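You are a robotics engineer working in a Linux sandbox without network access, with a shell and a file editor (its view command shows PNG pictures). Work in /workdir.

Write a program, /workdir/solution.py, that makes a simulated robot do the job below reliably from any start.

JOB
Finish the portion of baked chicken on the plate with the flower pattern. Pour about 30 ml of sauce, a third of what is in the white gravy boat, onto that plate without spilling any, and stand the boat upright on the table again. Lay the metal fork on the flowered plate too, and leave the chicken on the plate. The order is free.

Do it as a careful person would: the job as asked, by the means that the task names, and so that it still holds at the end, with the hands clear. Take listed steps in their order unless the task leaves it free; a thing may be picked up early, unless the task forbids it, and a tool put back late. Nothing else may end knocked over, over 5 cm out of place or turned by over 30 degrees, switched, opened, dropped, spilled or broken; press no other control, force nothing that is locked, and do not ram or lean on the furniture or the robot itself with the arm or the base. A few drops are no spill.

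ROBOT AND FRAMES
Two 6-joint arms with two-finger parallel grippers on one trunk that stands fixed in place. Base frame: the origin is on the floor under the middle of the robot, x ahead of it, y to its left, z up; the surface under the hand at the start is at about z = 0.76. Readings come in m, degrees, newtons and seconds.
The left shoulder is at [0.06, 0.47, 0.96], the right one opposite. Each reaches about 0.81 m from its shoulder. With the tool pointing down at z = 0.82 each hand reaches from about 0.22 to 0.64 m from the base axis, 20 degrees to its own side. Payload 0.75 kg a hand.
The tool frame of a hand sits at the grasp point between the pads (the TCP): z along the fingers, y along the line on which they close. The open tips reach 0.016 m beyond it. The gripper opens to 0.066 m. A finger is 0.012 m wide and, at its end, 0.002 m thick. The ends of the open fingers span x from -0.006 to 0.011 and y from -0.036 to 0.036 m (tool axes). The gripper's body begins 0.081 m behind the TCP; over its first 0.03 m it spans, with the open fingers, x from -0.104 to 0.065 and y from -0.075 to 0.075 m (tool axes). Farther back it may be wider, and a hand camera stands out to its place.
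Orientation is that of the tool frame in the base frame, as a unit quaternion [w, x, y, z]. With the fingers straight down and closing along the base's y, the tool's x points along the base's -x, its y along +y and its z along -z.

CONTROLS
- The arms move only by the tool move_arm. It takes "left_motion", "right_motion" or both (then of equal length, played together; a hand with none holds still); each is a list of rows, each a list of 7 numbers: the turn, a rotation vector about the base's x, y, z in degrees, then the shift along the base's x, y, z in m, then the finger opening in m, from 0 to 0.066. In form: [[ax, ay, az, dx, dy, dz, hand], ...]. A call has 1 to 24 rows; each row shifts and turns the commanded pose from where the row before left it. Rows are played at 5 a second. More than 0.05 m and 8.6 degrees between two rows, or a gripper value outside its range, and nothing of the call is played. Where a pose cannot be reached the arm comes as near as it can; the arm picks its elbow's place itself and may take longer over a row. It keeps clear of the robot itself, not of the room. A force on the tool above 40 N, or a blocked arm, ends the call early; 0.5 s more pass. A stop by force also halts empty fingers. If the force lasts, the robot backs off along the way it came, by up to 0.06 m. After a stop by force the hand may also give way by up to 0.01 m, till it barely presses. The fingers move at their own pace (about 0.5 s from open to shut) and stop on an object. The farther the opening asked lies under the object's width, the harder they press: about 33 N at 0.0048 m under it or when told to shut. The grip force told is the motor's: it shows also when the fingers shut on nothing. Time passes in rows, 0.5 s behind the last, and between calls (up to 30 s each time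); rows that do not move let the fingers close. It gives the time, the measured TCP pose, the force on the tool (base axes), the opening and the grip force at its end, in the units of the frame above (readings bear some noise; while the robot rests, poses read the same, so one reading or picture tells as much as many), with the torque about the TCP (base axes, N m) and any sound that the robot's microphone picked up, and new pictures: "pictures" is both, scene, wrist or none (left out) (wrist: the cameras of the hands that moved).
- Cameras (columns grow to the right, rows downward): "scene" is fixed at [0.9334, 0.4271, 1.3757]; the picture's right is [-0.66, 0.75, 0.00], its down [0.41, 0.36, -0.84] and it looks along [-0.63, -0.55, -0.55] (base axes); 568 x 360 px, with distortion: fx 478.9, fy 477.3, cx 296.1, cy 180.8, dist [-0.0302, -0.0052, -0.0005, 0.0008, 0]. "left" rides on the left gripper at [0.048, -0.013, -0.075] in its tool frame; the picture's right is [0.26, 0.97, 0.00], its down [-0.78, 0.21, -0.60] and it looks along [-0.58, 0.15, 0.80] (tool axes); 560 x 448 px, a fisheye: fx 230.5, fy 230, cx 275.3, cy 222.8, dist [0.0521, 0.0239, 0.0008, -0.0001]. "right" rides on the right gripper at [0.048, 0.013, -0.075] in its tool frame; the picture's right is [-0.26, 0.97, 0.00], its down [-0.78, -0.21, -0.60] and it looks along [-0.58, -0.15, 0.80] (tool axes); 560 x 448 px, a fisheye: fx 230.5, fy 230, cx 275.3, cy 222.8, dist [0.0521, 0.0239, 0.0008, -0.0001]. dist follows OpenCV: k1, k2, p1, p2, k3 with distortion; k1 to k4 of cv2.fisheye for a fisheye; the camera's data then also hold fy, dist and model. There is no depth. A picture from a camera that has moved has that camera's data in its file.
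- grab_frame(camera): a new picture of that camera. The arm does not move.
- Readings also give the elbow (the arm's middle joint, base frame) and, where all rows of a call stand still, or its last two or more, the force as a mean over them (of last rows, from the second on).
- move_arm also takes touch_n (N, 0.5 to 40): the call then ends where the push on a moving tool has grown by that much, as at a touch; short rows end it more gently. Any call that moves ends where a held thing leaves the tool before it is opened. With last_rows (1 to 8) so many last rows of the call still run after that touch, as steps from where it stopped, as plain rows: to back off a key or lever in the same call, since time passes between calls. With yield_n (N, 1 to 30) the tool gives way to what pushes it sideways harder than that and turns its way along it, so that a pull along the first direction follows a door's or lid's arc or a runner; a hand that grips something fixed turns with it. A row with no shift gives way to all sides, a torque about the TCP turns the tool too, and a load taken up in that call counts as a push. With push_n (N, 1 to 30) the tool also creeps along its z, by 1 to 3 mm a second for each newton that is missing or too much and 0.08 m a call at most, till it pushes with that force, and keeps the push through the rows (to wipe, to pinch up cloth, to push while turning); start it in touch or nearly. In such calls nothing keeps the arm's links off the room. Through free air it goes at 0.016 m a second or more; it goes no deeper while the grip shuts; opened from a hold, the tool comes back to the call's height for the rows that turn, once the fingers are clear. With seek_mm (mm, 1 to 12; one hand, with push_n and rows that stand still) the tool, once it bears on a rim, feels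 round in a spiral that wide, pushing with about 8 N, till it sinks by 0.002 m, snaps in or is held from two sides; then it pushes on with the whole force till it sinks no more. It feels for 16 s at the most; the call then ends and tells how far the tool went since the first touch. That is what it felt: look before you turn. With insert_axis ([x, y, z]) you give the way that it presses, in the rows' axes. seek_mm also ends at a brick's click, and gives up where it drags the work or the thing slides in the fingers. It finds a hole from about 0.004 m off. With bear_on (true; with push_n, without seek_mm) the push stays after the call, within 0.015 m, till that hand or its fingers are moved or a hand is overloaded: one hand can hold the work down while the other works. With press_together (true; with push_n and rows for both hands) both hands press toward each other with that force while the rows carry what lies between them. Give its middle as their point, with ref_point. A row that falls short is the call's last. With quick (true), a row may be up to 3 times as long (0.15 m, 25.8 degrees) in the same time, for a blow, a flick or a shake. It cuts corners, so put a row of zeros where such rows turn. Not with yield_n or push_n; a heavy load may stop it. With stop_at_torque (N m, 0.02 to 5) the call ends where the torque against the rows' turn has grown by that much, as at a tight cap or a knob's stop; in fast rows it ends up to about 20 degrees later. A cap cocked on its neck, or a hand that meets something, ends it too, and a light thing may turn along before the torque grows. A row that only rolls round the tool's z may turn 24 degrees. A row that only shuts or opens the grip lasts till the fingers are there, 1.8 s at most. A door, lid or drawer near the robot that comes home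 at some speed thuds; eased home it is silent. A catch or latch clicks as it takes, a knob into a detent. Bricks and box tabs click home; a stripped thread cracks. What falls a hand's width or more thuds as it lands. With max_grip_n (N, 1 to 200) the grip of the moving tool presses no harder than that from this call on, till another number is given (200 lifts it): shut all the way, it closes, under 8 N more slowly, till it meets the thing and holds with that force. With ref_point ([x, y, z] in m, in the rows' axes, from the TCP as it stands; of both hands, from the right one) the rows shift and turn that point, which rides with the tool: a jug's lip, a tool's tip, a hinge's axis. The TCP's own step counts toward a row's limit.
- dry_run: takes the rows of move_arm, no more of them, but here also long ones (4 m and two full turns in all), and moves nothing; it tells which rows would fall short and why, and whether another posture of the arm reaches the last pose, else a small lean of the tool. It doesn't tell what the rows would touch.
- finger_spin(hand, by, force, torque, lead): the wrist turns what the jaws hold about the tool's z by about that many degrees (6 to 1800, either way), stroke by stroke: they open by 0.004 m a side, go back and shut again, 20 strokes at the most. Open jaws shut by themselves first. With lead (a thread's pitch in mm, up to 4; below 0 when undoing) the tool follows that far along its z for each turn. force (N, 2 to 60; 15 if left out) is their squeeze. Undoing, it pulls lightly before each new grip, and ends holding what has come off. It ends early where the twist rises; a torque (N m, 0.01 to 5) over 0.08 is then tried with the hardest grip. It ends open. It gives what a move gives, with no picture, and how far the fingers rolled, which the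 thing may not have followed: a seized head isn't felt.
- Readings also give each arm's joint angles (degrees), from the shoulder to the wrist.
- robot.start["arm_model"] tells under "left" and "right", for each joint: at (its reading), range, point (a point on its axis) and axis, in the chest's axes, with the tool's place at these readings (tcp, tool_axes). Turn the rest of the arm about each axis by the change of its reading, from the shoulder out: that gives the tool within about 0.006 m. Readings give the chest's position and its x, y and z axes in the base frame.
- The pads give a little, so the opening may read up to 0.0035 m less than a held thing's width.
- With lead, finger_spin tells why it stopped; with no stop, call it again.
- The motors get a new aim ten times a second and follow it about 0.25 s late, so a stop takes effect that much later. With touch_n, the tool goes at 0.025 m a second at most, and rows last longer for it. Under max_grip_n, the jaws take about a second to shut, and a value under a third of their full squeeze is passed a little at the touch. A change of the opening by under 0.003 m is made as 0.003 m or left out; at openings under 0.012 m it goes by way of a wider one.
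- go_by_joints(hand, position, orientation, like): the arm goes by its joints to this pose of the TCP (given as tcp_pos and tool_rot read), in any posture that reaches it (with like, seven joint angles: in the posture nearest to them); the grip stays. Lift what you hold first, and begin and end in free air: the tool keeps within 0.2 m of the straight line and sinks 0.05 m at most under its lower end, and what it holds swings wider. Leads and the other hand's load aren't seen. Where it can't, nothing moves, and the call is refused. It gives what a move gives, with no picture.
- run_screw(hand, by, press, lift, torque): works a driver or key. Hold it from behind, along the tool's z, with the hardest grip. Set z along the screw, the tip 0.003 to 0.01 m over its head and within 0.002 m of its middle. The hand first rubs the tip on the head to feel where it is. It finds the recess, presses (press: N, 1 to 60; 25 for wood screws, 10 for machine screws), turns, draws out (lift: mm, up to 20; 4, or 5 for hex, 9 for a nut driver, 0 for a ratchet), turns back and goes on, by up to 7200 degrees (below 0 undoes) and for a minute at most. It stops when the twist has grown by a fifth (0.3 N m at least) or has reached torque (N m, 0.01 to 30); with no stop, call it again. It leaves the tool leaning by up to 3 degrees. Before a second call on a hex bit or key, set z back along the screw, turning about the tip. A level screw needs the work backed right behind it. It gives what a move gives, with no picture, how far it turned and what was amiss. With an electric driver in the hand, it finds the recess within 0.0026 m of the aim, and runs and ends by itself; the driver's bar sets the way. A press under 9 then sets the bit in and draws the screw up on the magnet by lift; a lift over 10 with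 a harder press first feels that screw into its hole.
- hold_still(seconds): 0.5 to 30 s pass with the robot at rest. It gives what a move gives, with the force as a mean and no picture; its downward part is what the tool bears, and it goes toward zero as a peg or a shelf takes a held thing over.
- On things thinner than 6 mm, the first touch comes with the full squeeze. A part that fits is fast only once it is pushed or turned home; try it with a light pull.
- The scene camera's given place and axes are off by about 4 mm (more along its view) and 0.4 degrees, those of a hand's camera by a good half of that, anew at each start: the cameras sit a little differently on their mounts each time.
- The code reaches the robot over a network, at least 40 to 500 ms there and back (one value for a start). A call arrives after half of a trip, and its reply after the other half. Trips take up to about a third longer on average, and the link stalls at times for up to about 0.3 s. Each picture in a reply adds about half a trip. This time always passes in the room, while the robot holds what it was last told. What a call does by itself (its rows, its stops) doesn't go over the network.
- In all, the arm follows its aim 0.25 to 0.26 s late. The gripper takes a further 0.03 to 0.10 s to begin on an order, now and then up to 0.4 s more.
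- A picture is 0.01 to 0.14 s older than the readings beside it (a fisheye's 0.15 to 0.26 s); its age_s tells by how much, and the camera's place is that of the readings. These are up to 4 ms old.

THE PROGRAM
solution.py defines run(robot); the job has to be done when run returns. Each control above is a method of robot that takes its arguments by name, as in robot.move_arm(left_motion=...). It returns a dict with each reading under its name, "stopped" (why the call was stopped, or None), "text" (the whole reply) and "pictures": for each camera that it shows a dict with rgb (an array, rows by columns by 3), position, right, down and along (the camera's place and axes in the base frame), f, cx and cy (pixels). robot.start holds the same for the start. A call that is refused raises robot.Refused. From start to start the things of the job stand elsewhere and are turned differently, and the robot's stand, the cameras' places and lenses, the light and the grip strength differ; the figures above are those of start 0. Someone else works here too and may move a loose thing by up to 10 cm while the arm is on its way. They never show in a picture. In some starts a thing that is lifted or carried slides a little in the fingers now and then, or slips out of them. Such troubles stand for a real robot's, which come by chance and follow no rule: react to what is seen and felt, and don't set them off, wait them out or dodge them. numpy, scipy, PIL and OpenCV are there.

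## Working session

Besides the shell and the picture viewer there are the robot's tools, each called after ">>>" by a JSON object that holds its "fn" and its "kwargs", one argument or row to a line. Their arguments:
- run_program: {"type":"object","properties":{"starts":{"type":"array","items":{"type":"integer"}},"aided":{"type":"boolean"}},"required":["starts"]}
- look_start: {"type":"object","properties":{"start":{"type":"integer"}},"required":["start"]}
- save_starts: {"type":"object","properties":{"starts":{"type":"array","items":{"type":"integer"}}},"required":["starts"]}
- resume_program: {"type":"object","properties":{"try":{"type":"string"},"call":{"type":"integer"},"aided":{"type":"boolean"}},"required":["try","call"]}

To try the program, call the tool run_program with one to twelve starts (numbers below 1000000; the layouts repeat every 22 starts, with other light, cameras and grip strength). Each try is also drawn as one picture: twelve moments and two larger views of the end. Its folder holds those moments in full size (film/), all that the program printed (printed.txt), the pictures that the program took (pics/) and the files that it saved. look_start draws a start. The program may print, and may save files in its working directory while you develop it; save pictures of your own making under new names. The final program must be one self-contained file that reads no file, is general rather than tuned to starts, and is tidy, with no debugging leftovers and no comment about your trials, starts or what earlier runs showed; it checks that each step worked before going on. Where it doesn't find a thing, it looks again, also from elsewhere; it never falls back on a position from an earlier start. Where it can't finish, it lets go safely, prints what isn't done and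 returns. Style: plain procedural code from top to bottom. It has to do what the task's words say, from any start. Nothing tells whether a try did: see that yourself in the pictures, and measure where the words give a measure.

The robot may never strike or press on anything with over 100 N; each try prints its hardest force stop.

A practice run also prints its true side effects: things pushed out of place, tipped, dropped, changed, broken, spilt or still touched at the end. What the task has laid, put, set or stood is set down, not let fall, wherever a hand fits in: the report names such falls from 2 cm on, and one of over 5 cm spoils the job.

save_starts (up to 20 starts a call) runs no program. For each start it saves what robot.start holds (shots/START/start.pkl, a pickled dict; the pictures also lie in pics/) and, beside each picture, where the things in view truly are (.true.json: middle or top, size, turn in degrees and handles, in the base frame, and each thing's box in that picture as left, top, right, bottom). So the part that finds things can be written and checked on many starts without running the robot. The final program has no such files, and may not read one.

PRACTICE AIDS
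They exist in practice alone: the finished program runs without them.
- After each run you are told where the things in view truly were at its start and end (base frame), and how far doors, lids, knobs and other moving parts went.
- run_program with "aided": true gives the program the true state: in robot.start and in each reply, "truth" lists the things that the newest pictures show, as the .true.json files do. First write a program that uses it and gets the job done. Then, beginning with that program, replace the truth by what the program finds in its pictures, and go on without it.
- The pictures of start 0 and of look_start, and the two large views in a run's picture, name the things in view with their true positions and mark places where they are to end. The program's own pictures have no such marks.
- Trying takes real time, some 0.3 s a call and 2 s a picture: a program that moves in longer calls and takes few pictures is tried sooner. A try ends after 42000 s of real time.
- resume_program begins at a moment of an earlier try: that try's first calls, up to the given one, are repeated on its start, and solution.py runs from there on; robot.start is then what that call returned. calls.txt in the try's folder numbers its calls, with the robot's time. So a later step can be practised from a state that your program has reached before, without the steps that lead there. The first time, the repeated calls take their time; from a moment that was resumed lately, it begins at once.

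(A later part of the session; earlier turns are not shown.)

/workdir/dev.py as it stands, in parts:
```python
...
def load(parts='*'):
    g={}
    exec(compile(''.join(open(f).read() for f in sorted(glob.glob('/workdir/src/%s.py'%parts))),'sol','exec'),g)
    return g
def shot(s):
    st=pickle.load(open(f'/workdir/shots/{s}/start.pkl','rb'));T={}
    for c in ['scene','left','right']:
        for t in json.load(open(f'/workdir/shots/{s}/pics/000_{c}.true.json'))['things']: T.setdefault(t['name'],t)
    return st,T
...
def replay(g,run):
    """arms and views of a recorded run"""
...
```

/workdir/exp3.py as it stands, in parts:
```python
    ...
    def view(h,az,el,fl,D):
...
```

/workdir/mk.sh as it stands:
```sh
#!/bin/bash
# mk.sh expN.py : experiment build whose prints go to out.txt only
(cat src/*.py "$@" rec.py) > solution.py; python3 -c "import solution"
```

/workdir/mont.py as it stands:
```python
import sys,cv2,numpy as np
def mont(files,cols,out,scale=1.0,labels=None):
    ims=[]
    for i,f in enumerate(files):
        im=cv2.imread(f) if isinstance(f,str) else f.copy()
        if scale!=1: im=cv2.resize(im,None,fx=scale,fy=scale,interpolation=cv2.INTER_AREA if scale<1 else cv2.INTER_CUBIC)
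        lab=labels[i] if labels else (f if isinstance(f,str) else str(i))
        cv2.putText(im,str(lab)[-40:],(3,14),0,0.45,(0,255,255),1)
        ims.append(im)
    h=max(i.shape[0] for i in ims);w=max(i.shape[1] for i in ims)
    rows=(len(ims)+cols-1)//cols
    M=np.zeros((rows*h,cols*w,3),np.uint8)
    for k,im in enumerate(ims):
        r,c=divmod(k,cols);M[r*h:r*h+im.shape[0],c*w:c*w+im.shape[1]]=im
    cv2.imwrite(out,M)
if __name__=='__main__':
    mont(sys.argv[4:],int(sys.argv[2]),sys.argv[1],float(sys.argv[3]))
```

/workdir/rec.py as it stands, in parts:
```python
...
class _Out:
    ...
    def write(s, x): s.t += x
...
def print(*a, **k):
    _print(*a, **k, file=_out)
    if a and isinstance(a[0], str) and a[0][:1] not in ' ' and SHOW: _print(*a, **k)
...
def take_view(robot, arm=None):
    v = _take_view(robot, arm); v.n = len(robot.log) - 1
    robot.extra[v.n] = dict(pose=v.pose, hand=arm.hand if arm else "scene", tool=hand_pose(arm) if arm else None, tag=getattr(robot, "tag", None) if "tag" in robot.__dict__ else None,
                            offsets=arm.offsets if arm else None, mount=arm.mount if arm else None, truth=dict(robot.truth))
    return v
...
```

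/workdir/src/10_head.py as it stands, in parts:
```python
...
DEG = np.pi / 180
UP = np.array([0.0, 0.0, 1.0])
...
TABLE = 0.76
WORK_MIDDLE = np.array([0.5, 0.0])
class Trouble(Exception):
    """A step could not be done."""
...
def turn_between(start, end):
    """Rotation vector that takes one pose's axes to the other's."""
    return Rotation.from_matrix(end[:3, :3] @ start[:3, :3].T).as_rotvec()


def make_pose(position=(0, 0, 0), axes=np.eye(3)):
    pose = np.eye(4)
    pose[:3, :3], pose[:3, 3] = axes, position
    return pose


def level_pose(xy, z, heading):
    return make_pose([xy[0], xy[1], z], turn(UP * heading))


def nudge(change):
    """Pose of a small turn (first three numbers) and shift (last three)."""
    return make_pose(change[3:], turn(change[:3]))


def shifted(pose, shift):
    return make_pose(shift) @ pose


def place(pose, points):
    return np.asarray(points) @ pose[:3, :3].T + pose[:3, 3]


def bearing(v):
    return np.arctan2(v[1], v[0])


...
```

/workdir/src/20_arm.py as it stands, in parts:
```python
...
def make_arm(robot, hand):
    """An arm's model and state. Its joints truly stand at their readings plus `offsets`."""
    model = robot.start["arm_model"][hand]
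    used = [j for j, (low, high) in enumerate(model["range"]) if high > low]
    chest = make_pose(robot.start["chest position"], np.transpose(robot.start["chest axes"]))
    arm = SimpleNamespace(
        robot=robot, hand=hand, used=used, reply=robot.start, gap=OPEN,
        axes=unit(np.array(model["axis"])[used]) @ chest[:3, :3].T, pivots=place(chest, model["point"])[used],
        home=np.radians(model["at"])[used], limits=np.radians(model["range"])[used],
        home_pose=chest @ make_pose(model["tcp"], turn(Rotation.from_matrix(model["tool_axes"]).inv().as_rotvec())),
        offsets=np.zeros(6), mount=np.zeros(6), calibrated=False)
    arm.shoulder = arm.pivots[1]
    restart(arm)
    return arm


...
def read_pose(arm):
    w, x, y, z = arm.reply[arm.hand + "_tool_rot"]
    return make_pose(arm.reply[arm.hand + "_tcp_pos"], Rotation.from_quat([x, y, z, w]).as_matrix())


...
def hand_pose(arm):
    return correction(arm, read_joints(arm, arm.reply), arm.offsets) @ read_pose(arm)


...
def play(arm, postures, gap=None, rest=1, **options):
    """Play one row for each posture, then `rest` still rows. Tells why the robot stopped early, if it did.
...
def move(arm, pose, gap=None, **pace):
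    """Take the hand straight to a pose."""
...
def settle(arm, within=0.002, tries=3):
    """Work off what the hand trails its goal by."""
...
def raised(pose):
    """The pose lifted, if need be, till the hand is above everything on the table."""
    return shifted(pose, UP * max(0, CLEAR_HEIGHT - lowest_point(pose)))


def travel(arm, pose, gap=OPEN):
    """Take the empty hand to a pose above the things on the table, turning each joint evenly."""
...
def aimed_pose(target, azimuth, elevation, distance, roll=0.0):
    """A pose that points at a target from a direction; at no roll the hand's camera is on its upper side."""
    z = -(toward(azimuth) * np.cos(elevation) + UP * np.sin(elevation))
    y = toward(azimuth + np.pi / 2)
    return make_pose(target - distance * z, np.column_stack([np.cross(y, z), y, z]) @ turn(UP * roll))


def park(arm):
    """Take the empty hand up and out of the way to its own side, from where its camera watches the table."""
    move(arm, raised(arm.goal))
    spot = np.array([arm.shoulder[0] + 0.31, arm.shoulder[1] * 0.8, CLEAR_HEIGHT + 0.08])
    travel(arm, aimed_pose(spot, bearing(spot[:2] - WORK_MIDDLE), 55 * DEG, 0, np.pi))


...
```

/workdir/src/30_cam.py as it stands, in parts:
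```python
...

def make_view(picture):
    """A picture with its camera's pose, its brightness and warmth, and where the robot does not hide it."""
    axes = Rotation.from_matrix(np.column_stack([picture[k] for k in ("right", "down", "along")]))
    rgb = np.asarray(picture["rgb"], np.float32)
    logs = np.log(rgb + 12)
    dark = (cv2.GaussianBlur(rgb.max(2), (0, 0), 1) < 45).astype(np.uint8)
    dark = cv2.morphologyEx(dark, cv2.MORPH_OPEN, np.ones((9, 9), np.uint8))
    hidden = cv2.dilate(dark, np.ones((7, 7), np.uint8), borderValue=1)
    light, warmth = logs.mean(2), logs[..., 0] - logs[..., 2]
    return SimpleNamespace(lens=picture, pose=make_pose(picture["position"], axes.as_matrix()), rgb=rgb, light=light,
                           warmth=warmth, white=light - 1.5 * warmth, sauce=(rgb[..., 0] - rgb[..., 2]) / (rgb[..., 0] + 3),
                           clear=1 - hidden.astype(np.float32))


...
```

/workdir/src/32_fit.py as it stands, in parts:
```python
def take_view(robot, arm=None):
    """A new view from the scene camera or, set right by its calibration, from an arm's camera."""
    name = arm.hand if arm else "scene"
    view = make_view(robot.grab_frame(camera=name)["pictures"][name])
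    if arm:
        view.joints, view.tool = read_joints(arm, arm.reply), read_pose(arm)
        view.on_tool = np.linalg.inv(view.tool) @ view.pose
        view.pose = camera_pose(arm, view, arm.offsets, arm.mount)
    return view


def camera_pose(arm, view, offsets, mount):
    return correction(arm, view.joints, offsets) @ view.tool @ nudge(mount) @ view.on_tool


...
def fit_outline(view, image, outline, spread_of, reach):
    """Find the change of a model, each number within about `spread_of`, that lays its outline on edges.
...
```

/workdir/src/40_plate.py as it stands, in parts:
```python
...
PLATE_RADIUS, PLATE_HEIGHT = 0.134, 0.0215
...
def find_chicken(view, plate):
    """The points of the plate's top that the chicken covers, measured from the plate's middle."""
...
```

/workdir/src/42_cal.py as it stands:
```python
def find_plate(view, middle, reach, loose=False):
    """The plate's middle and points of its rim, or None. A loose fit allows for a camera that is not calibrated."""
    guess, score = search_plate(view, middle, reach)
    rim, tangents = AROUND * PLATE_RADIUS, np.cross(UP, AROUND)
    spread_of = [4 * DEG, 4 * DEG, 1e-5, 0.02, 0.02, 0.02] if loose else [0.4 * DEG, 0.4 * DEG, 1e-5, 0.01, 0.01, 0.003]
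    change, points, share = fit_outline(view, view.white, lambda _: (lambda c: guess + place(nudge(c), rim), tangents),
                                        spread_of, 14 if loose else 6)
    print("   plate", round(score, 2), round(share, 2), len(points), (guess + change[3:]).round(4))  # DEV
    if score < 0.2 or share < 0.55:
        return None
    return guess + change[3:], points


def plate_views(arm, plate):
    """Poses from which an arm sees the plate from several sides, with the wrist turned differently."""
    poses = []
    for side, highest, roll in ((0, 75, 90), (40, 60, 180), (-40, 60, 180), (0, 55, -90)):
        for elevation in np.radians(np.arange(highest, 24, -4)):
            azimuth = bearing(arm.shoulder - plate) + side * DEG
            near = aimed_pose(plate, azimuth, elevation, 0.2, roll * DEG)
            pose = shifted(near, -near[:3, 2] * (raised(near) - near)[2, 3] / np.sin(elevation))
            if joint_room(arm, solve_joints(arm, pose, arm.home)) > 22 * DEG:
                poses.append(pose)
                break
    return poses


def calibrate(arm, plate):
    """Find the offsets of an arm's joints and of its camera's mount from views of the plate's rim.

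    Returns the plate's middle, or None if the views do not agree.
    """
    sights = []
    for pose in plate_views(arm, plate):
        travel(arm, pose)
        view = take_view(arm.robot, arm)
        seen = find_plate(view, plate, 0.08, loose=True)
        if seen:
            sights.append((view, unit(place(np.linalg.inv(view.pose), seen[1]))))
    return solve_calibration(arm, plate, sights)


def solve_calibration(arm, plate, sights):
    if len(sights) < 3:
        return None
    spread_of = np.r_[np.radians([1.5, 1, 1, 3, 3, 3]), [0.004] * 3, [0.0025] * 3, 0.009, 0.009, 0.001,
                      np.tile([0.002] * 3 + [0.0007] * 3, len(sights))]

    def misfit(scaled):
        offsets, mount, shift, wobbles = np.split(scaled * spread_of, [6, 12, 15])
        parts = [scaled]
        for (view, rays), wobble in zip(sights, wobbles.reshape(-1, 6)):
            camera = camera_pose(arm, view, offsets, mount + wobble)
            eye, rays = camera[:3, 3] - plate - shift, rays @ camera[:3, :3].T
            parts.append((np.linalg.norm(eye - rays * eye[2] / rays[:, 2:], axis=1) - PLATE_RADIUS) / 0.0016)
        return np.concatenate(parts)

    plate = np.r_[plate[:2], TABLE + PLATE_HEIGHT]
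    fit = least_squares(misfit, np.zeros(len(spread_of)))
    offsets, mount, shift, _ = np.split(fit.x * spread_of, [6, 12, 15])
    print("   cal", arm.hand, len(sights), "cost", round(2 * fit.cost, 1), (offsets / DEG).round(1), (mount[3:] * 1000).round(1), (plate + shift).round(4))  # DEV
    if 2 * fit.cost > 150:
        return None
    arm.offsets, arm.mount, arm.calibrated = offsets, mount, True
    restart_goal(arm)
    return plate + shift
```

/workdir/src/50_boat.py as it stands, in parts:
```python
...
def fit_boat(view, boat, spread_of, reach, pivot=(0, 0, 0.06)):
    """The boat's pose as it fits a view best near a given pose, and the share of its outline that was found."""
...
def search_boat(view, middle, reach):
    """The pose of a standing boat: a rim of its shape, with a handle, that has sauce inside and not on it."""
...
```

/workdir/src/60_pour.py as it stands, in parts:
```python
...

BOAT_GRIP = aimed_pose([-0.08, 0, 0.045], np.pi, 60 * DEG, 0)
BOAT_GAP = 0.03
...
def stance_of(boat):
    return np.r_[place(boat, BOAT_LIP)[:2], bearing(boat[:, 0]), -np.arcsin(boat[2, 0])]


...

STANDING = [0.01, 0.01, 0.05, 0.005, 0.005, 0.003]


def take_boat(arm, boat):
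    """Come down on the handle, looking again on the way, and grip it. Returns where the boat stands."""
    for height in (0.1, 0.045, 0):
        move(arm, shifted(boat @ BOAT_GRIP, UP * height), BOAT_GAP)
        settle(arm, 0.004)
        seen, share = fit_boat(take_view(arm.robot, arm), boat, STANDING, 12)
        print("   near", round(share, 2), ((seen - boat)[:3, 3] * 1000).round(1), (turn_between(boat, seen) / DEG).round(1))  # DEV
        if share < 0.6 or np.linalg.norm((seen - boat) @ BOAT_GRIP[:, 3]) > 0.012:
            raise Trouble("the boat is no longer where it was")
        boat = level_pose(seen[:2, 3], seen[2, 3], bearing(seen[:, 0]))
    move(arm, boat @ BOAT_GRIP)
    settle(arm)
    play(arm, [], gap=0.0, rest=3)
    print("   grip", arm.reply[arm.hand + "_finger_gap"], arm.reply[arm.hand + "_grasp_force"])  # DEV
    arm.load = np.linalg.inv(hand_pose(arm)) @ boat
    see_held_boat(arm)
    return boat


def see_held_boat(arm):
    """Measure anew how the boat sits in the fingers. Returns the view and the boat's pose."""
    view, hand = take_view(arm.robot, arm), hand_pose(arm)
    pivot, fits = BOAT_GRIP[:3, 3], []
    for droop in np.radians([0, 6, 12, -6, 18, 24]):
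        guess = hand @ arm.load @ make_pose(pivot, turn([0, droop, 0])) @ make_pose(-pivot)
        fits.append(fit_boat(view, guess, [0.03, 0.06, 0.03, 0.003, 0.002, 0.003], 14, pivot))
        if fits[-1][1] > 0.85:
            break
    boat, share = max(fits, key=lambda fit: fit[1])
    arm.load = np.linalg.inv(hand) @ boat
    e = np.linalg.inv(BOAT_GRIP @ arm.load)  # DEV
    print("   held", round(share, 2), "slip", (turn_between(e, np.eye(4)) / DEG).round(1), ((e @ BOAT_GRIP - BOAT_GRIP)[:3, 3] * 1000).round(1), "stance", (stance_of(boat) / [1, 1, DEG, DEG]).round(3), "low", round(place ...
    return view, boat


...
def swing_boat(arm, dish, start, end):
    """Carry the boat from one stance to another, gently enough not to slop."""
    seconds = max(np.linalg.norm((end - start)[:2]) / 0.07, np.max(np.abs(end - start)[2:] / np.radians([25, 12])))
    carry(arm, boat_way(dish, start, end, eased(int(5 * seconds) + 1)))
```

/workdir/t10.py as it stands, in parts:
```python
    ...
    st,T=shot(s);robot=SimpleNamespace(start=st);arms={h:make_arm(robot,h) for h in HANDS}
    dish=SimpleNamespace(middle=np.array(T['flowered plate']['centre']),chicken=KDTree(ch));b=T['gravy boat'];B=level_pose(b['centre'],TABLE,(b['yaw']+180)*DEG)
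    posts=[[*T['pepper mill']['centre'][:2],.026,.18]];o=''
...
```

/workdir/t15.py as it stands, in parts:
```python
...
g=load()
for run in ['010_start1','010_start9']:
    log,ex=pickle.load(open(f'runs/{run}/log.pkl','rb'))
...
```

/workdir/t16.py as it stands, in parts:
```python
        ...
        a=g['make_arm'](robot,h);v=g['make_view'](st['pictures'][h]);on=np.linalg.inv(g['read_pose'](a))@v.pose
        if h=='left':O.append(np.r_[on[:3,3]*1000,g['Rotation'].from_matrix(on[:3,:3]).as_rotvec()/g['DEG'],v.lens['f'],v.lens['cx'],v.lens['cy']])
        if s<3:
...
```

View /workdir/v/a.png

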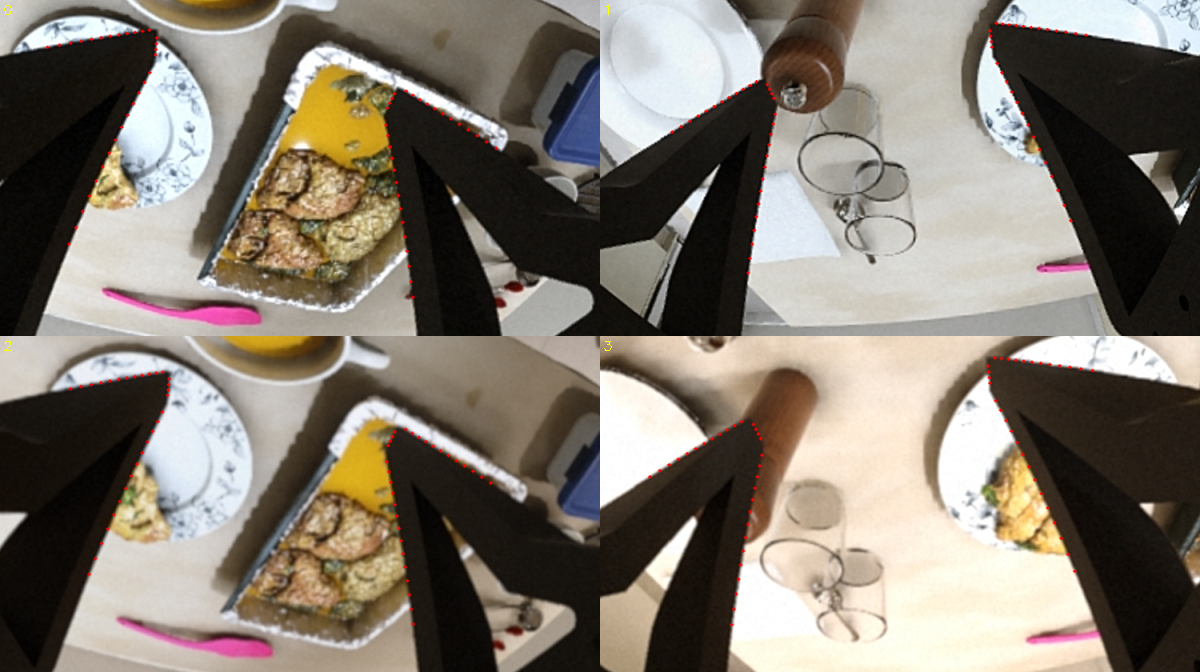

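```bash
cd /workdir && python3 - <<'E'
import re
s=open('src/42_cal.py').read()
s=s.replace('''def plate_views(arm, plate):''','''def find_mount(view):
    """How a hand's camera sits off its given place, from the outline of the open fingers; or None."""
    corners = np.array([[-14.5, 35.6, -35], [0.7, 31.8, 12.1], [10.2, 32, 12.6], [16.6, 44.2, -18]]) / 1000
    shares = np.r_[np.linspace(0, 0.93, 14), np.linspace(1.25, 1.75, 4), np.linspace(2.1, 2.99, 12)]
    sides = np.diff(corners, axis=0)[shares.astype(int)]
    points = corners[shares.astype(int)] + sides * (shares % 1)[:, None]
    points, tangents = np.r_[points, points * [1, -1, 1]], np.r_[-sides, sides * [1, -1, 1]]
    own = SimpleNamespace(lens=view.lens, pose=view.on_tool, clear=np.ones_like(view.clear))
    change, _, share = fit_outline(own, -np.log(view.rgb.max(2) + 15), lambda _: (lambda c: place(nudge(c), points), tangents),
                                   [0.003] * 3 + [0.002] * 3, 14)
    return -change if share > 0.75 else None


def plate_views(arm, plate):''')
s=s.replace('''    if len(sights) < 3:
        return None
    spread_of = np.r_[np.radians([1.5, 1, 1, 3, 3, 3]), [0.004] * 3, [0.0025] * 3,''','''    mounts = [mount for mount in (find_mount(view) for view, _ in sights) if mount is not None]
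    if len(sights) < 3 or not mounts:
        return None
    spread_of = np.r_[np.radians([1.5, 1, 1, 3, 3, 3]), [0.003] * 3, [0.0004] * 3,''')
s=s.replace("camera_pose(arm, view, offsets, mount + wobble)","camera_pose(arm, view, offsets, first_mount + mount + wobble)")
s=s.replace("    plate = np.r_[plate[:2], TABLE + PLATE_HEIGHT]\n    fit","    plate, first_mount = np.r_[plate[:2], TABLE + PLATE_HEIGHT], np.median(mounts, axis=0)\n    fit")
s=s.replace("arm.offsets, arm.mount, arm.calibrated = offsets, mount, True","arm.offsets, arm.mount, arm.calibrated = offsets, first_mount + mount, True")
s=s.replace("(mount[3:] * 1000).round(1), (plate","((first_mount + mount)[3:] * 1000).round(1), (plate")
open('src/42_cal.py','w').write(s)
E
cat t3.py t10.py; cat > t18.py <<'E'
from dev import *
g=load()
for run in ['010_start1','010_start9','007_start1','007_start9','006_start12']:
    log,arms,V=replay(g,run)
    for h in('left','right'):
        W=[v for v in V if v.hand==h and v.tag=='cal']
        if not W: continue
        print(run,h,[None if m is None else (m[3:]*1000).round(1).tolist() for m in map(g['find_mount'],W)],'old',[v.e['mount'][3:]*1000 for v in V if v.hand==h][-1])
        plate=np.array(V[0].truth['flowered plate']['centre']);plate[2]=.7815;sights=[]
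        for v in W:
            v.pose=v.raw;seen=g['find_plate'](v,plate,.08,True)
            if seen:sights.append((v,g['unit'](g['place'](np.linalg.inv(v.pose),seen[1]))))
        g['restart'](arms[h]);g['solve_calibration'](arms[h],plate,sights);print('    true',plate)
E
python3 t18.py | grep -v '  plate'
```

```text
from dev import *
g=load();globals().update(g)
for s in [0,9,12]:
    log,arms,V=replay(g,f'006_start{s}')
    for h,a in arms.items():
        S=[]
        for v in V:
            if v.tag=='cal' and v.hand==h:
                pl=np.array(v.truth['flowered plate']['centre']);r=find_plate(v,pl,.08,True)
                S.append((v,unit(place(np.linalg.inv(v.pose),r[1]))))
        a.aim=read_pose(a);solve_calibration(a,pl,S)
from dev import *
g=load();globals().update(g)
log,arms,V=replay(g,'006_start0');v=[v for v in V if v.tag=='cal'][0];r=find_plate(v,[.54,0],.08,True);ch=find_chicken(v,r[0]);pickle.dump(ch,open('chick.pkl','wb'))
for s in range(22):
    st,T=shot(s);robot=SimpleNamespace(start=st);arms={h:make_arm(robot,h) for h in HANDS}
    dish=SimpleNamespace(middle=np.array(T['flowered plate']['centre']),chicken=KDTree(ch));b=T['gravy boat'];B=level_pose(b['centre'],TABLE,(b['yaw']+180)*DEG)
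    posts=[[*T['pepper mill']['centre'][:2],.026,.18]];o=''
    for h,a in arms.items():
        t=time.time();stn,c=plan_pour(a,B,dish,posts)
        if stn is None:o+=f' {h} none {time.time()-t:.1f}s';continue
        P=[B]+boat_way(dish,stance_of(B),stn,np.linspace(0,1,5))+[boat_at(dish,np.r_[stn[:3],t*DEG]) for t in (42,50)]
        Q=[solve_joints(a,p@BOAT_GRIP,a.home) for p in P]
        o+=f' {h} c={c:.1f} spot {((stn[:2]-dish.middle[:2])*1000).round()} hd {wrap(stn[2])/DEG:.0f} lip {place(P[-2],BOAT_LIP)[2]-TABLE:.3f} room {min(joint_room(a,q) for q in Q)/DEG:.0f} q {(Q[-1]/DEG).round()} clr {min(hand_clearance(p@BOAT_GRIP,.01,posts) for p in P):.3f} {time.time()-t:.1f}s'
    print(s,dish.middle[:2],o)
010_start1 left [[1.8, -0.1, -0.5], [1.9, 0.6, -0.4], [3.2, 0.2, -0.6], [3.2, -0.6, -0.4], [3.1, 0.2, -0.8]] old [ 1.7947 -0.6919 -0.9071]
   cal left 5 cost 57.9 [-0.5 -0.1 -0.3  1.6  0.7  2. ] [ 2.5 -0.1 -0.7] [0.5385 0.049  0.7805]
    true [0.54   0.05   0.7815]
010_start9 left [[1.7, 2.0, -1.7], [2.4, 1.1, -2.0], [1.3, 0.4, -1.2], [0.6, 1.1, -1.6], [1.3, 0.5, -1.3]] old [ 0.7876  1.2275 -3.4348]
   cal left 5 cost 43.7 [-0.6  0.1 -0.8  3.6 -2.   7. ] [ 0.9  1.2 -1.9] [0.5974 0.0419 0.7805]
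    true [0.59   0.05   0.7815]
007_start1 left [[1.7, 0.1, -0.1], [2.5, 0.2, -0.2], [3.2, 0.2, -0.4], [3.4, -0.1, -0.5]] old [ 2.0217 -0.6245 -1.0684]
   cal left 4 cost 5.8 [-0.6 -0.2 -0.1  1.7  0.2  1.7] [ 2.8 -0.  -0.4] [0.5401 0.0474 0.7813]
    true [0.54   0.05   0.7815]
007_start1 right [[-2.7, 1.4, 2.0], [-3.0, 1.3, 2.4], [-2.2, 2.5, 2.3], [-1.9, 1.9, 2.2]] old [-2.8832  2.0455 -3.1072]
   cal right 4 cost 31.8 [ 0.1 -0.1 -0.2 -0.4  1.3  1. ] [-2.5  1.8  1.9] [0.5375 0.0467 0.7801]
    true [0.54   0.05   0.7815]
007_start9 left [[1.8, 2.3, -1.9], [2.1, 1.0, -2.1], [1.4, 0.4, -1.2], [0.6, 0.7, -1.8]] old [ 0.7709  1.3286 -3.7482]
   cal left 4 cost 17.4 [-0.6 -0.2 -0.2  3.8 -2.3  6.9] [ 1.5  1.  -2. ] [0.5971 0.0419 0.781 ]
    true [0.59   0.05   0.7815]
007_start9 right [[0.6, -1.0, -0.0], [1.3, -1.5, 0.1], [0.8, -2.4, 0.5], [0.4, -2.7, 0.5]] old [-0.2032 -1.9726 -1.1176]
   cal right 4 cost 32.8 [ 0.4  0.1 -0.  -2.9  1.7  0.4] [ 0.6 -2.   0.2] [0.5867 0.0451 0.7814]
    true [0.59   0.05   0.7815]
006_start12 left [[0.6, 0.4, -0.7], [-0.1, 0.3, -1.0], [-0.7, 0.7, -0.5], [-0.7, 1.0, -0.1]] old [0. 0. 0.]
   cal left 4 cost 8.0 [ 0.1 -0.1  0.2 -1.6  1.3 -0.8] [-0.3  0.6 -0.7] [0.5376 0.0528 0.7812]
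    true [0.54   0.05   0.7815]
006_start12 right [[0.0, 0.2, -3.3], [-0.1, -0.6, -3.2], [-1.1, -0.5, -2.7], [-1.8, 0.1, -2.7]] old [ 0.5943  0.2441 -1.9355]
   cal right 4 cost 27.3 [ 0.6 -0.1 -0.  -1.6 -0.5 -1.8] [-0.5 -0.  -3.3] [0.5402 0.0478 0.7803]
    true [0.54   0.05   0.7815]
```

```bash
cd /workdir && cat > t19.py <<'E'
from dev import *
g=load();R=g['Rotation']
def six(P): return np.r_[R.from_matrix(P[:3,:3]).as_rotvec()/g['DEG'],P[:3,3]*1000]
for run in ['010_start1','010_start9','007_start1']:
    log,arms,V=replay(g,run);a=arms['left']
    W=[v for v in V if v.hand=='left']
    fk=[g['chain'](a,v.joints)[0] for v in W]
    print(run,len(W))
    print(' cam in tool',np.std([six(v.on_tool) for v in W],0),np.mean([six(v.on_tool) for v in W],0))
    print(' cam in fk  ',np.std([six(np.linalg.inv(f)@v.raw) for v,f in zip(W,fk)],0))
    print(' tool in fk ',np.std([six(np.linalg.inv(f)@v.tool) for v,f in zip(W,fk)],0),np.mean([six(np.linalg.inv(f)@v.tool) for v,f in zip(W,fk)],0))
    C=[v for v in W if v.tag=='cal']
    for v in C: print('  ',six(v.on_tool)[3:],six(g['nudge'](g['find_mount'](v))@v.on_tool))
print({k:v for k,v in W[0].lens.items() if k!='rgb'})
E
python3 t19.py
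```

```text
010_start1 43
 cam in tool [0.0589 0.0457 0.0573 0.4278 0.3505 0.2616] [-31.1392 -23.99    72.4     48.3316 -12.2738 -74.8744]
 cam in fk   [0.0517 0.0364 0.0474 0.4691 0.4363 0.3274]
 tool in fk  [0.0638 0.0628 0.0597 0.2734 0.2764 0.1724] [ 0.007  -0.012   0.0167  0.0066  0.082  -0.0421]
   [ 48.4348 -12.8285 -75.3397] [-31.1522 -23.9826  72.4426  50.1787 -12.8726 -75.8782]
   [ 48.3066 -13.3949 -75.611 ] [-31.1191 -23.943   72.5637  50.163  -12.8415 -76.0428]
   [ 46.8905 -13.2402 -75.1127] [-31.1465 -23.9894  72.3236  50.1274 -13.0346 -75.7081]
   [ 46.7914 -12.3125 -75.5602] [-31.0286 -23.9543  72.401   50.0207 -12.9482 -75.9805]
   [ 47.0565 -13.2294 -74.9262] [-31.0872 -23.9689  72.3659  50.136  -13.0353 -75.7866]
010_start9 15
 cam in tool [0.0479 0.1328 0.0498 0.435  0.7953 0.2986] [-31.1408 -23.9072  72.4023  47.4767 -13.2113 -75.3618]
 cam in fk   [0.0374 0.1043 0.0724 0.5985 0.7731 0.32  ]
 tool in fk  [0.0805 0.05   0.0571 0.3587 0.321  0.2833] [ 0.0116  0.015   0.0454 -0.0072  0.0108 -0.1348]
   [ 47.0005 -13.3057 -75.2958] [-31.0942 -23.8476  72.2326  48.6973 -11.3234 -77.0232]
   [ 46.3843 -12.2758 -75.0732] [-31.0858 -23.9902  72.2841  48.8142 -11.1685 -77.0291]
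   [ 47.525  -11.708  -75.6063] [-31.0889 -24.0065  72.146   48.8131 -11.3227 -76.8409]
   [ 48.3625 -12.0247 -75.3022] [-31.028  -24.2284  72.3159  48.9422 -10.8956 -76.9213]
   [ 47.6122 -11.7957 -75.2484] [-31.1134 -24.0585  72.1619  48.8523 -11.2615 -76.5873]
007_start1 12
 cam in tool [0.0489 0.0358 0.1091 0.6754 0.4972 0.3   ] [-31.1688 -23.9668  72.4287  48.0519 -12.5847 -75.2626]
 cam in fk   [0.0692 0.0449 0.0769 0.7007 0.7222 0.3448]
 tool in fk  [0.078  0.0596 0.0657 0.2825 0.3879 0.2336] [ 0.0333 -0.0023  0.0194 -0.0397  0.0673  0.1787]
   [ 48.5392 -13.0532 -75.7793] [-31.219  -23.9775  72.4435  50.2214 -12.9457 -75.8622]
   [ 47.7697 -13.1901 -75.7245] [-31.2075 -23.9541  72.4865  50.2228 -12.983  -75.9961]
   [ 46.964  -13.1716 -75.3068] [-31.1813 -24.0521  72.3245  50.2123 -13.0091 -75.686 ]
   [ 46.6805 -12.7968 -75.4519] [-31.0577 -23.9479  72.5547  50.0538 -12.8652 -76.0097]
{'position': array([0.4557, 0.0591, 1.0955]), 'right': array([-0.8705,  0.4245, -0.2489]), 'down': array([0.2436, 0.8113, 0.5315]), 'along': array([ 0.4275,  0.402 , -0.8097]), 'f': 230.5, 'cx': 275.3, 'cy': 222.8, 'fy': 230.0, 'dist': array([ 0.0521,  0.0239,  0.0008, -0.0001]), 'model': 'fisheye', 'age_s': 0.241}
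```

```bash
cd /workdir && python3 - <<'E'
def sub(f,*pairs):
    s=open(f).read()
    for a,b in zip(pairs[::2],pairs[1::2]):
        assert a in s,(f,a); s=s.replace(a,b)
    open(f,'w').write(s)
sub('src/20_arm.py',"    arm.shoulder = arm.pivots[1]\n","    arm.shoulder = arm.pivots[1]\n    arm.camera = np.linalg.inv(read_pose(arm)) @ picture_pose(robot.start[\"pictures\"][hand])\n")
sub('src/30_cam.py','''def make_view(picture):''','''def picture_pose(picture):
    axes = Rotation.from_matrix(np.column_stack([picture[k] for k in ("right", "down", "along")]))
    return make_pose(picture["position"], axes.as_matrix())


def make_view(picture):''','''    axes = Rotation.from_matrix(np.column_stack([picture[k] for k in ("right", "down", "along")]))
    rgb =''','    rgb =','pose=make_pose(picture["position"], axes.as_matrix()), rgb','pose=picture_pose(picture), rgb')
sub('src/32_fit.py',"        view.on_tool = np.linalg.inv(view.tool) @ view.pose\n","","@ view.on_tool","@ arm.camera")
sub('src/42_cal.py',"def find_mount(view):","def find_mount(arm, view):","pose=view.on_tool","pose=arm.camera","find_mount(view) for","find_mount(arm, view) for")
sub('src/60_pour.py',"BOAT_GRIP = aimed_pose([-0.08, 0, 0.045], np.pi, 60 * DEG, 0)","BOAT_GRIP = aimed_pose([-0.0615, 0, 0.0365], np.pi, 45 * DEG, 0.016)")
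E
cat > sub.py <<'E'
def sub(f,*pairs):
    s=open(f).read()
    for a,b in zip(pairs[::2],pairs[1::2]):
        assert a in s,(f,a); s=s.replace(a,b)
    open(f,'w').write(s)
E
sed -i "s/map(g\['find_mount'\],W)/[g['find_mount'](arms[h],v) for v in W]/" t18.py; python3 t18.py | grep ' cal\|true'; python3 t10.py 2>&1 | cut -c1-210 | grep -v plate
python3 - <<'E'
import sys;sys.path.insert(0,'/workdir')
from dev import *
for s in (4,12):
    st,T=shot(s)
    for k in('gravy boat','flowered plate','dinner fork','pepper mill','salt shaker'): print(s,k,T[k]['centre'],T[k]['yaw'])
E
```

```text
   cal left 5 cost 54.5 [-0.5 -0.1 -0.3  1.6  0.7  2. ] [ 1.7  0.  -0.7] [0.5385 0.0492 0.7804]
    true [0.54   0.05   0.7815]
   cal left 5 cost 45.8 [-0.6  0.1 -0.7  3.7 -2.   7. ] [ 1.4  1.4 -1.6] [0.5969 0.0421 0.7804]
    true [0.59   0.05   0.7815]
   cal left 4 cost 3.9 [-0.6 -0.2 -0.1  1.7  0.3  1.5] [ 2.1  0.1 -0.6] [0.5398 0.0478 0.7814]
    true [0.54   0.05   0.7815]
   cal right 4 cost 25.8 [ 0.1 -0.1 -0.3 -0.4  1.4  1.3] [-2.3  2.4  1.6] [0.5375 0.0467 0.7803]
    true [0.54   0.05   0.7815]
   cal left 4 cost 16.9 [-0.7 -0.3 -0.1  3.8 -2.4  6.9] [ 1.8  1.5 -1.4] [0.5965 0.0421 0.7811]
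    true [0.59   0.05   0.7815]
   cal right 4 cost 31.6 [ 0.4 -0.   0.1 -2.9  1.7  0.4] [ 0.8 -2.4  1.1] [0.586  0.0444 0.7812]
    true [0.59   0.05   0.7815]
   cal left 4 cost 7.2 [ 0.1 -0.1  0.1 -1.6  1.3 -0.8] [-0.2  0.1 -0.7] [0.5378 0.0525 0.7812]
    true [0.54   0.05   0.7815]
   cal right 4 cost 30.9 [ 0.6 -0.2  0.1 -1.6 -0.5 -1.8] [-1.2 -0.1 -3.3] [0.54   0.0474 0.7802]
    true [0.54   0.05   0.7815]
0 [0.54 0.  ]  left c=5.1 spot [-28.  21.] hd -66 lip 0.055 room 20 q [ 41.  40.  57.  -2.  88. 155.] clr 0.100 1.4s right none 0.0s
1 [0.54 0.05]  left c=4.9 spot [-21.  28.] hd -58 lip 0.055 room 16 q [ 37.  31.  72.  -2.  82. 159.] clr 0.100 1.3s right none 0.0s
2 [0.54 0.05]  left c=4.9 spot [-21.  28.] hd -58 lip 0.055 room 16 q [ 37.  31.  72.  -2.  82. 159.] clr 0.100 1.3s right none 0.0s
3 [0.54 0.1 ]  left c=4.6 spot [-28.  21.] hd -58 lip 0.055 room 19 q [ 33.  25.  82.  -2.  78. 156.] clr 0.100 1.2s right none 0.0s
4 [0.54 0.05]  left none 0.0s right c=19.7 spot [-62.  20.] hd 59 lip 0.055 room 3 q [ 51.  52.  33.  -1.  99. 172.] clr 0.019 2.8s
5 [0.59 0.05]  left c=4.6 spot [-28.  21.] hd -58 lip 0.055 room 18 q [ 35.  40.  56.  -2.  89. 157.] clr 0.100 1.3s right none 0.0s
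6 [0.59 0.05]  left c=4.6 spot [-28.  21.] hd -58 lip 0.055 room 18 q [ 35.  40.  56.  -2.  89. 157.] clr 0.100 1.2s right none 0.0s
7 [0.54 0.  ]  left c=5.1 spot [-28.  21.] hd -66 lip 0.055 room 20 q [ 41.  40.  57.  -2.  88. 155.] clr 0.100 1.4s right none 0.0s
8 [ 0.54 -0.05]  left c=5.7 spot [-40.  29.] hd -66 lip 0.055 room 16 q [ 45.  45.  47.  -2.  92. 159.] clr 0.100 1.6s right none 0.0s
9 [0.59 0.05]  left c=4.6 spot [-28.  21.] hd -58 lip 0.055 room 18 q [ 35.  40.  56.  -2.  89. 157.] clr 0.100 1.2s right none 0.0s
10 [0.54 0.05]  left c=4.9 spot [-21.  28.] hd -58 lip 0.055 room 16 q [ 37.  31.  72.  -2.  82. 159.] clr 0.100 1.4s right none 0.0s
11 [0.54 0.05]  left c=4.9 spot [-21.  28.] hd -58 lip 0.055 room 16 q [ 37.  31.  72.  -2.  82. 159.] clr 0.100 1.3s right none 0.0s
12 [0.54 0.05]  left none 0.0s right none 5.8s
13 [0.59 0.05]  left c=4.6 spot [-28.  21.] hd -58 lip 0.055 room 18 q [ 35.  40.  56.  -2.  89. 157.] clr 0.100 1.1s right none 0.0s
14 [0.54 0.  ]  left c=5.1 spot [-28.  21.] hd -66 lip 0.055 room 20 q [ 41.  40.  57.  -2.  88. 155.] clr 0.100 1.5s right none 0.0s
15 [0.54 0.15]  left c=4.4 spot [-21.  28.] hd -50 lip 0.055 room 16 q [ 28.  20.  90.  -2.  74. 159.] clr 0.100 1.3s right none 0.0s
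16 [0.54 0.1 ]  left c=4.6 spot [-28.  21.] hd -58 lip 0.055 room 19 q [ 33.  25.  82.  -2.  78. 156.] clr 0.100 1.1s right none 0.0s
17 [0.54 0.05]  left c=4.9 spot [-21.  28.] hd -58 lip 0.055 room 16 q [ 37.  31.  72.  -2.  82. 159.] clr 0.100 1.4s right none 0.0s
18 [0.59 0.05]  left c=4.6 spot [-28.  21.] hd -58 lip 0.055 room 18 q [ 35.  40.  56.  -2.  89. 157.] clr 0.100 1.1s right none 0.0s
19 [0.54 0.  ]  left c=5.1 spot [-28.  21.] hd -66 lip 0.055 room 20 q [ 41.  40.  57.  -2.  88. 155.] clr 0.100 1.3s right none 0.0s
20 [0.54 0.  ]  left c=5.1 spot [-28.  21.] hd -66 lip 0.055 room 20 q [ 41.  40.  57.  -2.  88. 155.] clr 0.100 1.3s right none 0.0s
21 [0.54 0.05]  left c=4.9 spot [-21.  28.] hd -58 lip 0.055 room 16 q [ 37.  31.  72.  -2.  82. 159.] clr 0.100 1.2s right none 0.0s
4 gravy boat [0.313, 0.163, 0.797] -89.0
4 flowered plate [0.54, 0.05, 0.771] 90.0
4 dinner fork [0.4, -0.12, 0.768] -180.0
4 pepper mill [0.41, -0.195, 0.85] 90.0
4 salt shaker [0.32, -0.2, 0.804] 90.0
12 gravy boat [0.344, 0.053, 0.797] -91.0
12 flowered plate [0.54, 0.05, 0.771] 90.0
12 dinner fork [0.397, -0.123, 0.768] 179.0
12 pepper mill [0.41, -0.195, 0.85] 90.0
12 salt shaker [0.32, -0.2, 0.804] 90.0
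```

```bash
cd /workdir
python3 - <<'E'
s=open('/workdir/src/60_pour.py').read()
s=s[:s.index('STANDING = [')]+'''STANDING = [0.01, 0.01, 0.05, 0.005, 0.005, 0.003]
WAY_IN = np.array([[-0.014, 0, 0.09], [-0.014, 0, 0.014], [-0.006, 0, 0.003]])


def grip_boat(arm, boat, grip):
    """Come down behind the handle, looking again on the way, and grip it. Returns where the boat stands."""
    for offset in WAY_IN:
        move(arm, boat @ shifted(grip, offset), BOAT_GAP, speed=0.08)
        settle(arm, 0.003)
        seen, share = fit_boat(take_view(arm.robot, arm), boat, STANDING, 12)
        print("   near", round(share, 2), ((seen - boat)[:3, 3] * 1000).round(1), (turn_between(boat, seen) / DEG).round(1))  # DEV
        if share < 0.6 or np.linalg.norm((seen - boat) @ grip[:, 3]) > 0.012:
            raise Trouble("the boat is no longer where it was")
        boat = level_pose(seen[:2, 3], seen[2, 3], bearing(seen[:, 0]))
    move(arm, boat @ grip, speed=0.03)
    settle(arm, 0.0012, 5)
    print("   at", ((np.linalg.inv(boat) @ hand_pose(arm) - grip)[:3, 3] * 1000).round(1), (turn_between(boat @ grip, hand_pose(arm)) / DEG).round(1))  # DEV
    play(arm, [], gap=0.0, rest=3)
    arm.load = np.linalg.inv(hand_pose(arm)) @ boat
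    return see_held_boat(arm)[1]


def release_boat(arm, boat):
    play(arm, [], gap=BOAT_GAP, rest=2)
    held = arm.goal
    for offset in WAY_IN[1::-1]:
        move(arm, shifted(held, boat[:3, :3] @ offset), speed=0.08)


'''+s[s.index('def see_held_boat'):]
open('/workdir/src/60_pour.py','w').write(s)
E
cat > exp7.py <<'E'
def run(robot):
    L = make_arm(robot, 'left'); park(L)
    plate = find_plate(take_view(robot), [0.55, 0], 0.5)[0]
    robot.tag = 'cal'
    plate = calibrate(L, plate); park(L)
    robot.tag = 'boat'
    view = take_view(robot, L)
    boat = search_boat(view, WORK_MIDDLE, 0.35)
    dish = SimpleNamespace(middle=plate, chicken=KDTree(find_chicken(view, plate)))
    travel(L, raised(boat @ BOAT_GRIP), BOAT_GAP)
    boat = search_boat(take_view(robot, L), boat[:3, 3], 0.15)
    boat = grip_boat(L, boat, BOAT_GRIP); down = L.goal
    robot.tag = 'held'
    move(L, shifted(down, UP * 0.03), speed=0.04); settle(L, 0.004, 2); b = see_held_boat(L)[1]
    rest = stance_of(boat); now = rest.copy(); now[3] = stance_of(b)[3]
    top = TOPS[int(abs(robot.start['left_tcp_pos'][0]) * 1e4) % len(TOPS)]
    print('TOP', top)
    ups = [8, 16, 24, 29, 33, 36] + list(range(38, min(top, 52) + 1, 2)) + list(range(56, top + 1, 6))
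    for tilt in ups + [36, 33, 29, 24, 16, 8, 0]:
        nxt = np.r_[rest[:3], tilt * DEG]
        swing_boat(L, dish, now, nxt); now = nxt; settle(L, 0.003, 1); robot.hold_still(seconds=1.0)
        print('tilt', tilt, L.reply['t'], end='')
        see_held_boat(L)
        if tilt >= 38:
            robot.hold_still(seconds=3.0); take_view(robot, L)
            if tilt == ups[-1]: robot.hold_still(seconds=8.0); take_view(robot, L)
    move(L, down, speed=0.03); settle(L, 0.003, 2); see_held_boat(L)
    robot.tag = 'after'
    release_boat(L, boat); search_boat(take_view(robot, L), boat[:3, 3], 0.1)
    park(L)
TOPS = [46, 80, 50, 80, 44]
E
./mk.sh exp7.py; python3 - <<'E'
import sys;sys.path.insert(0,'/workdir')
from dev import *
print({s:[46, 80, 50, 80, 44][int(abs(shot(s)[0]['left_tcp_pos'][0])*1e4)%5] for s in range(22)})
E
```

```text
{0: 50, 1: 46, 2: 50, 3: 50, 4: 80, 5: 50, 6: 50, 7: 50, 8: 46, 9: 80, 10: 46, 11: 46, 12: 44, 13: 46, 14: 50, 15: 46, 16: 46, 17: 44, 18: 46, 19: 80, 20: 50, 21: 80}
```

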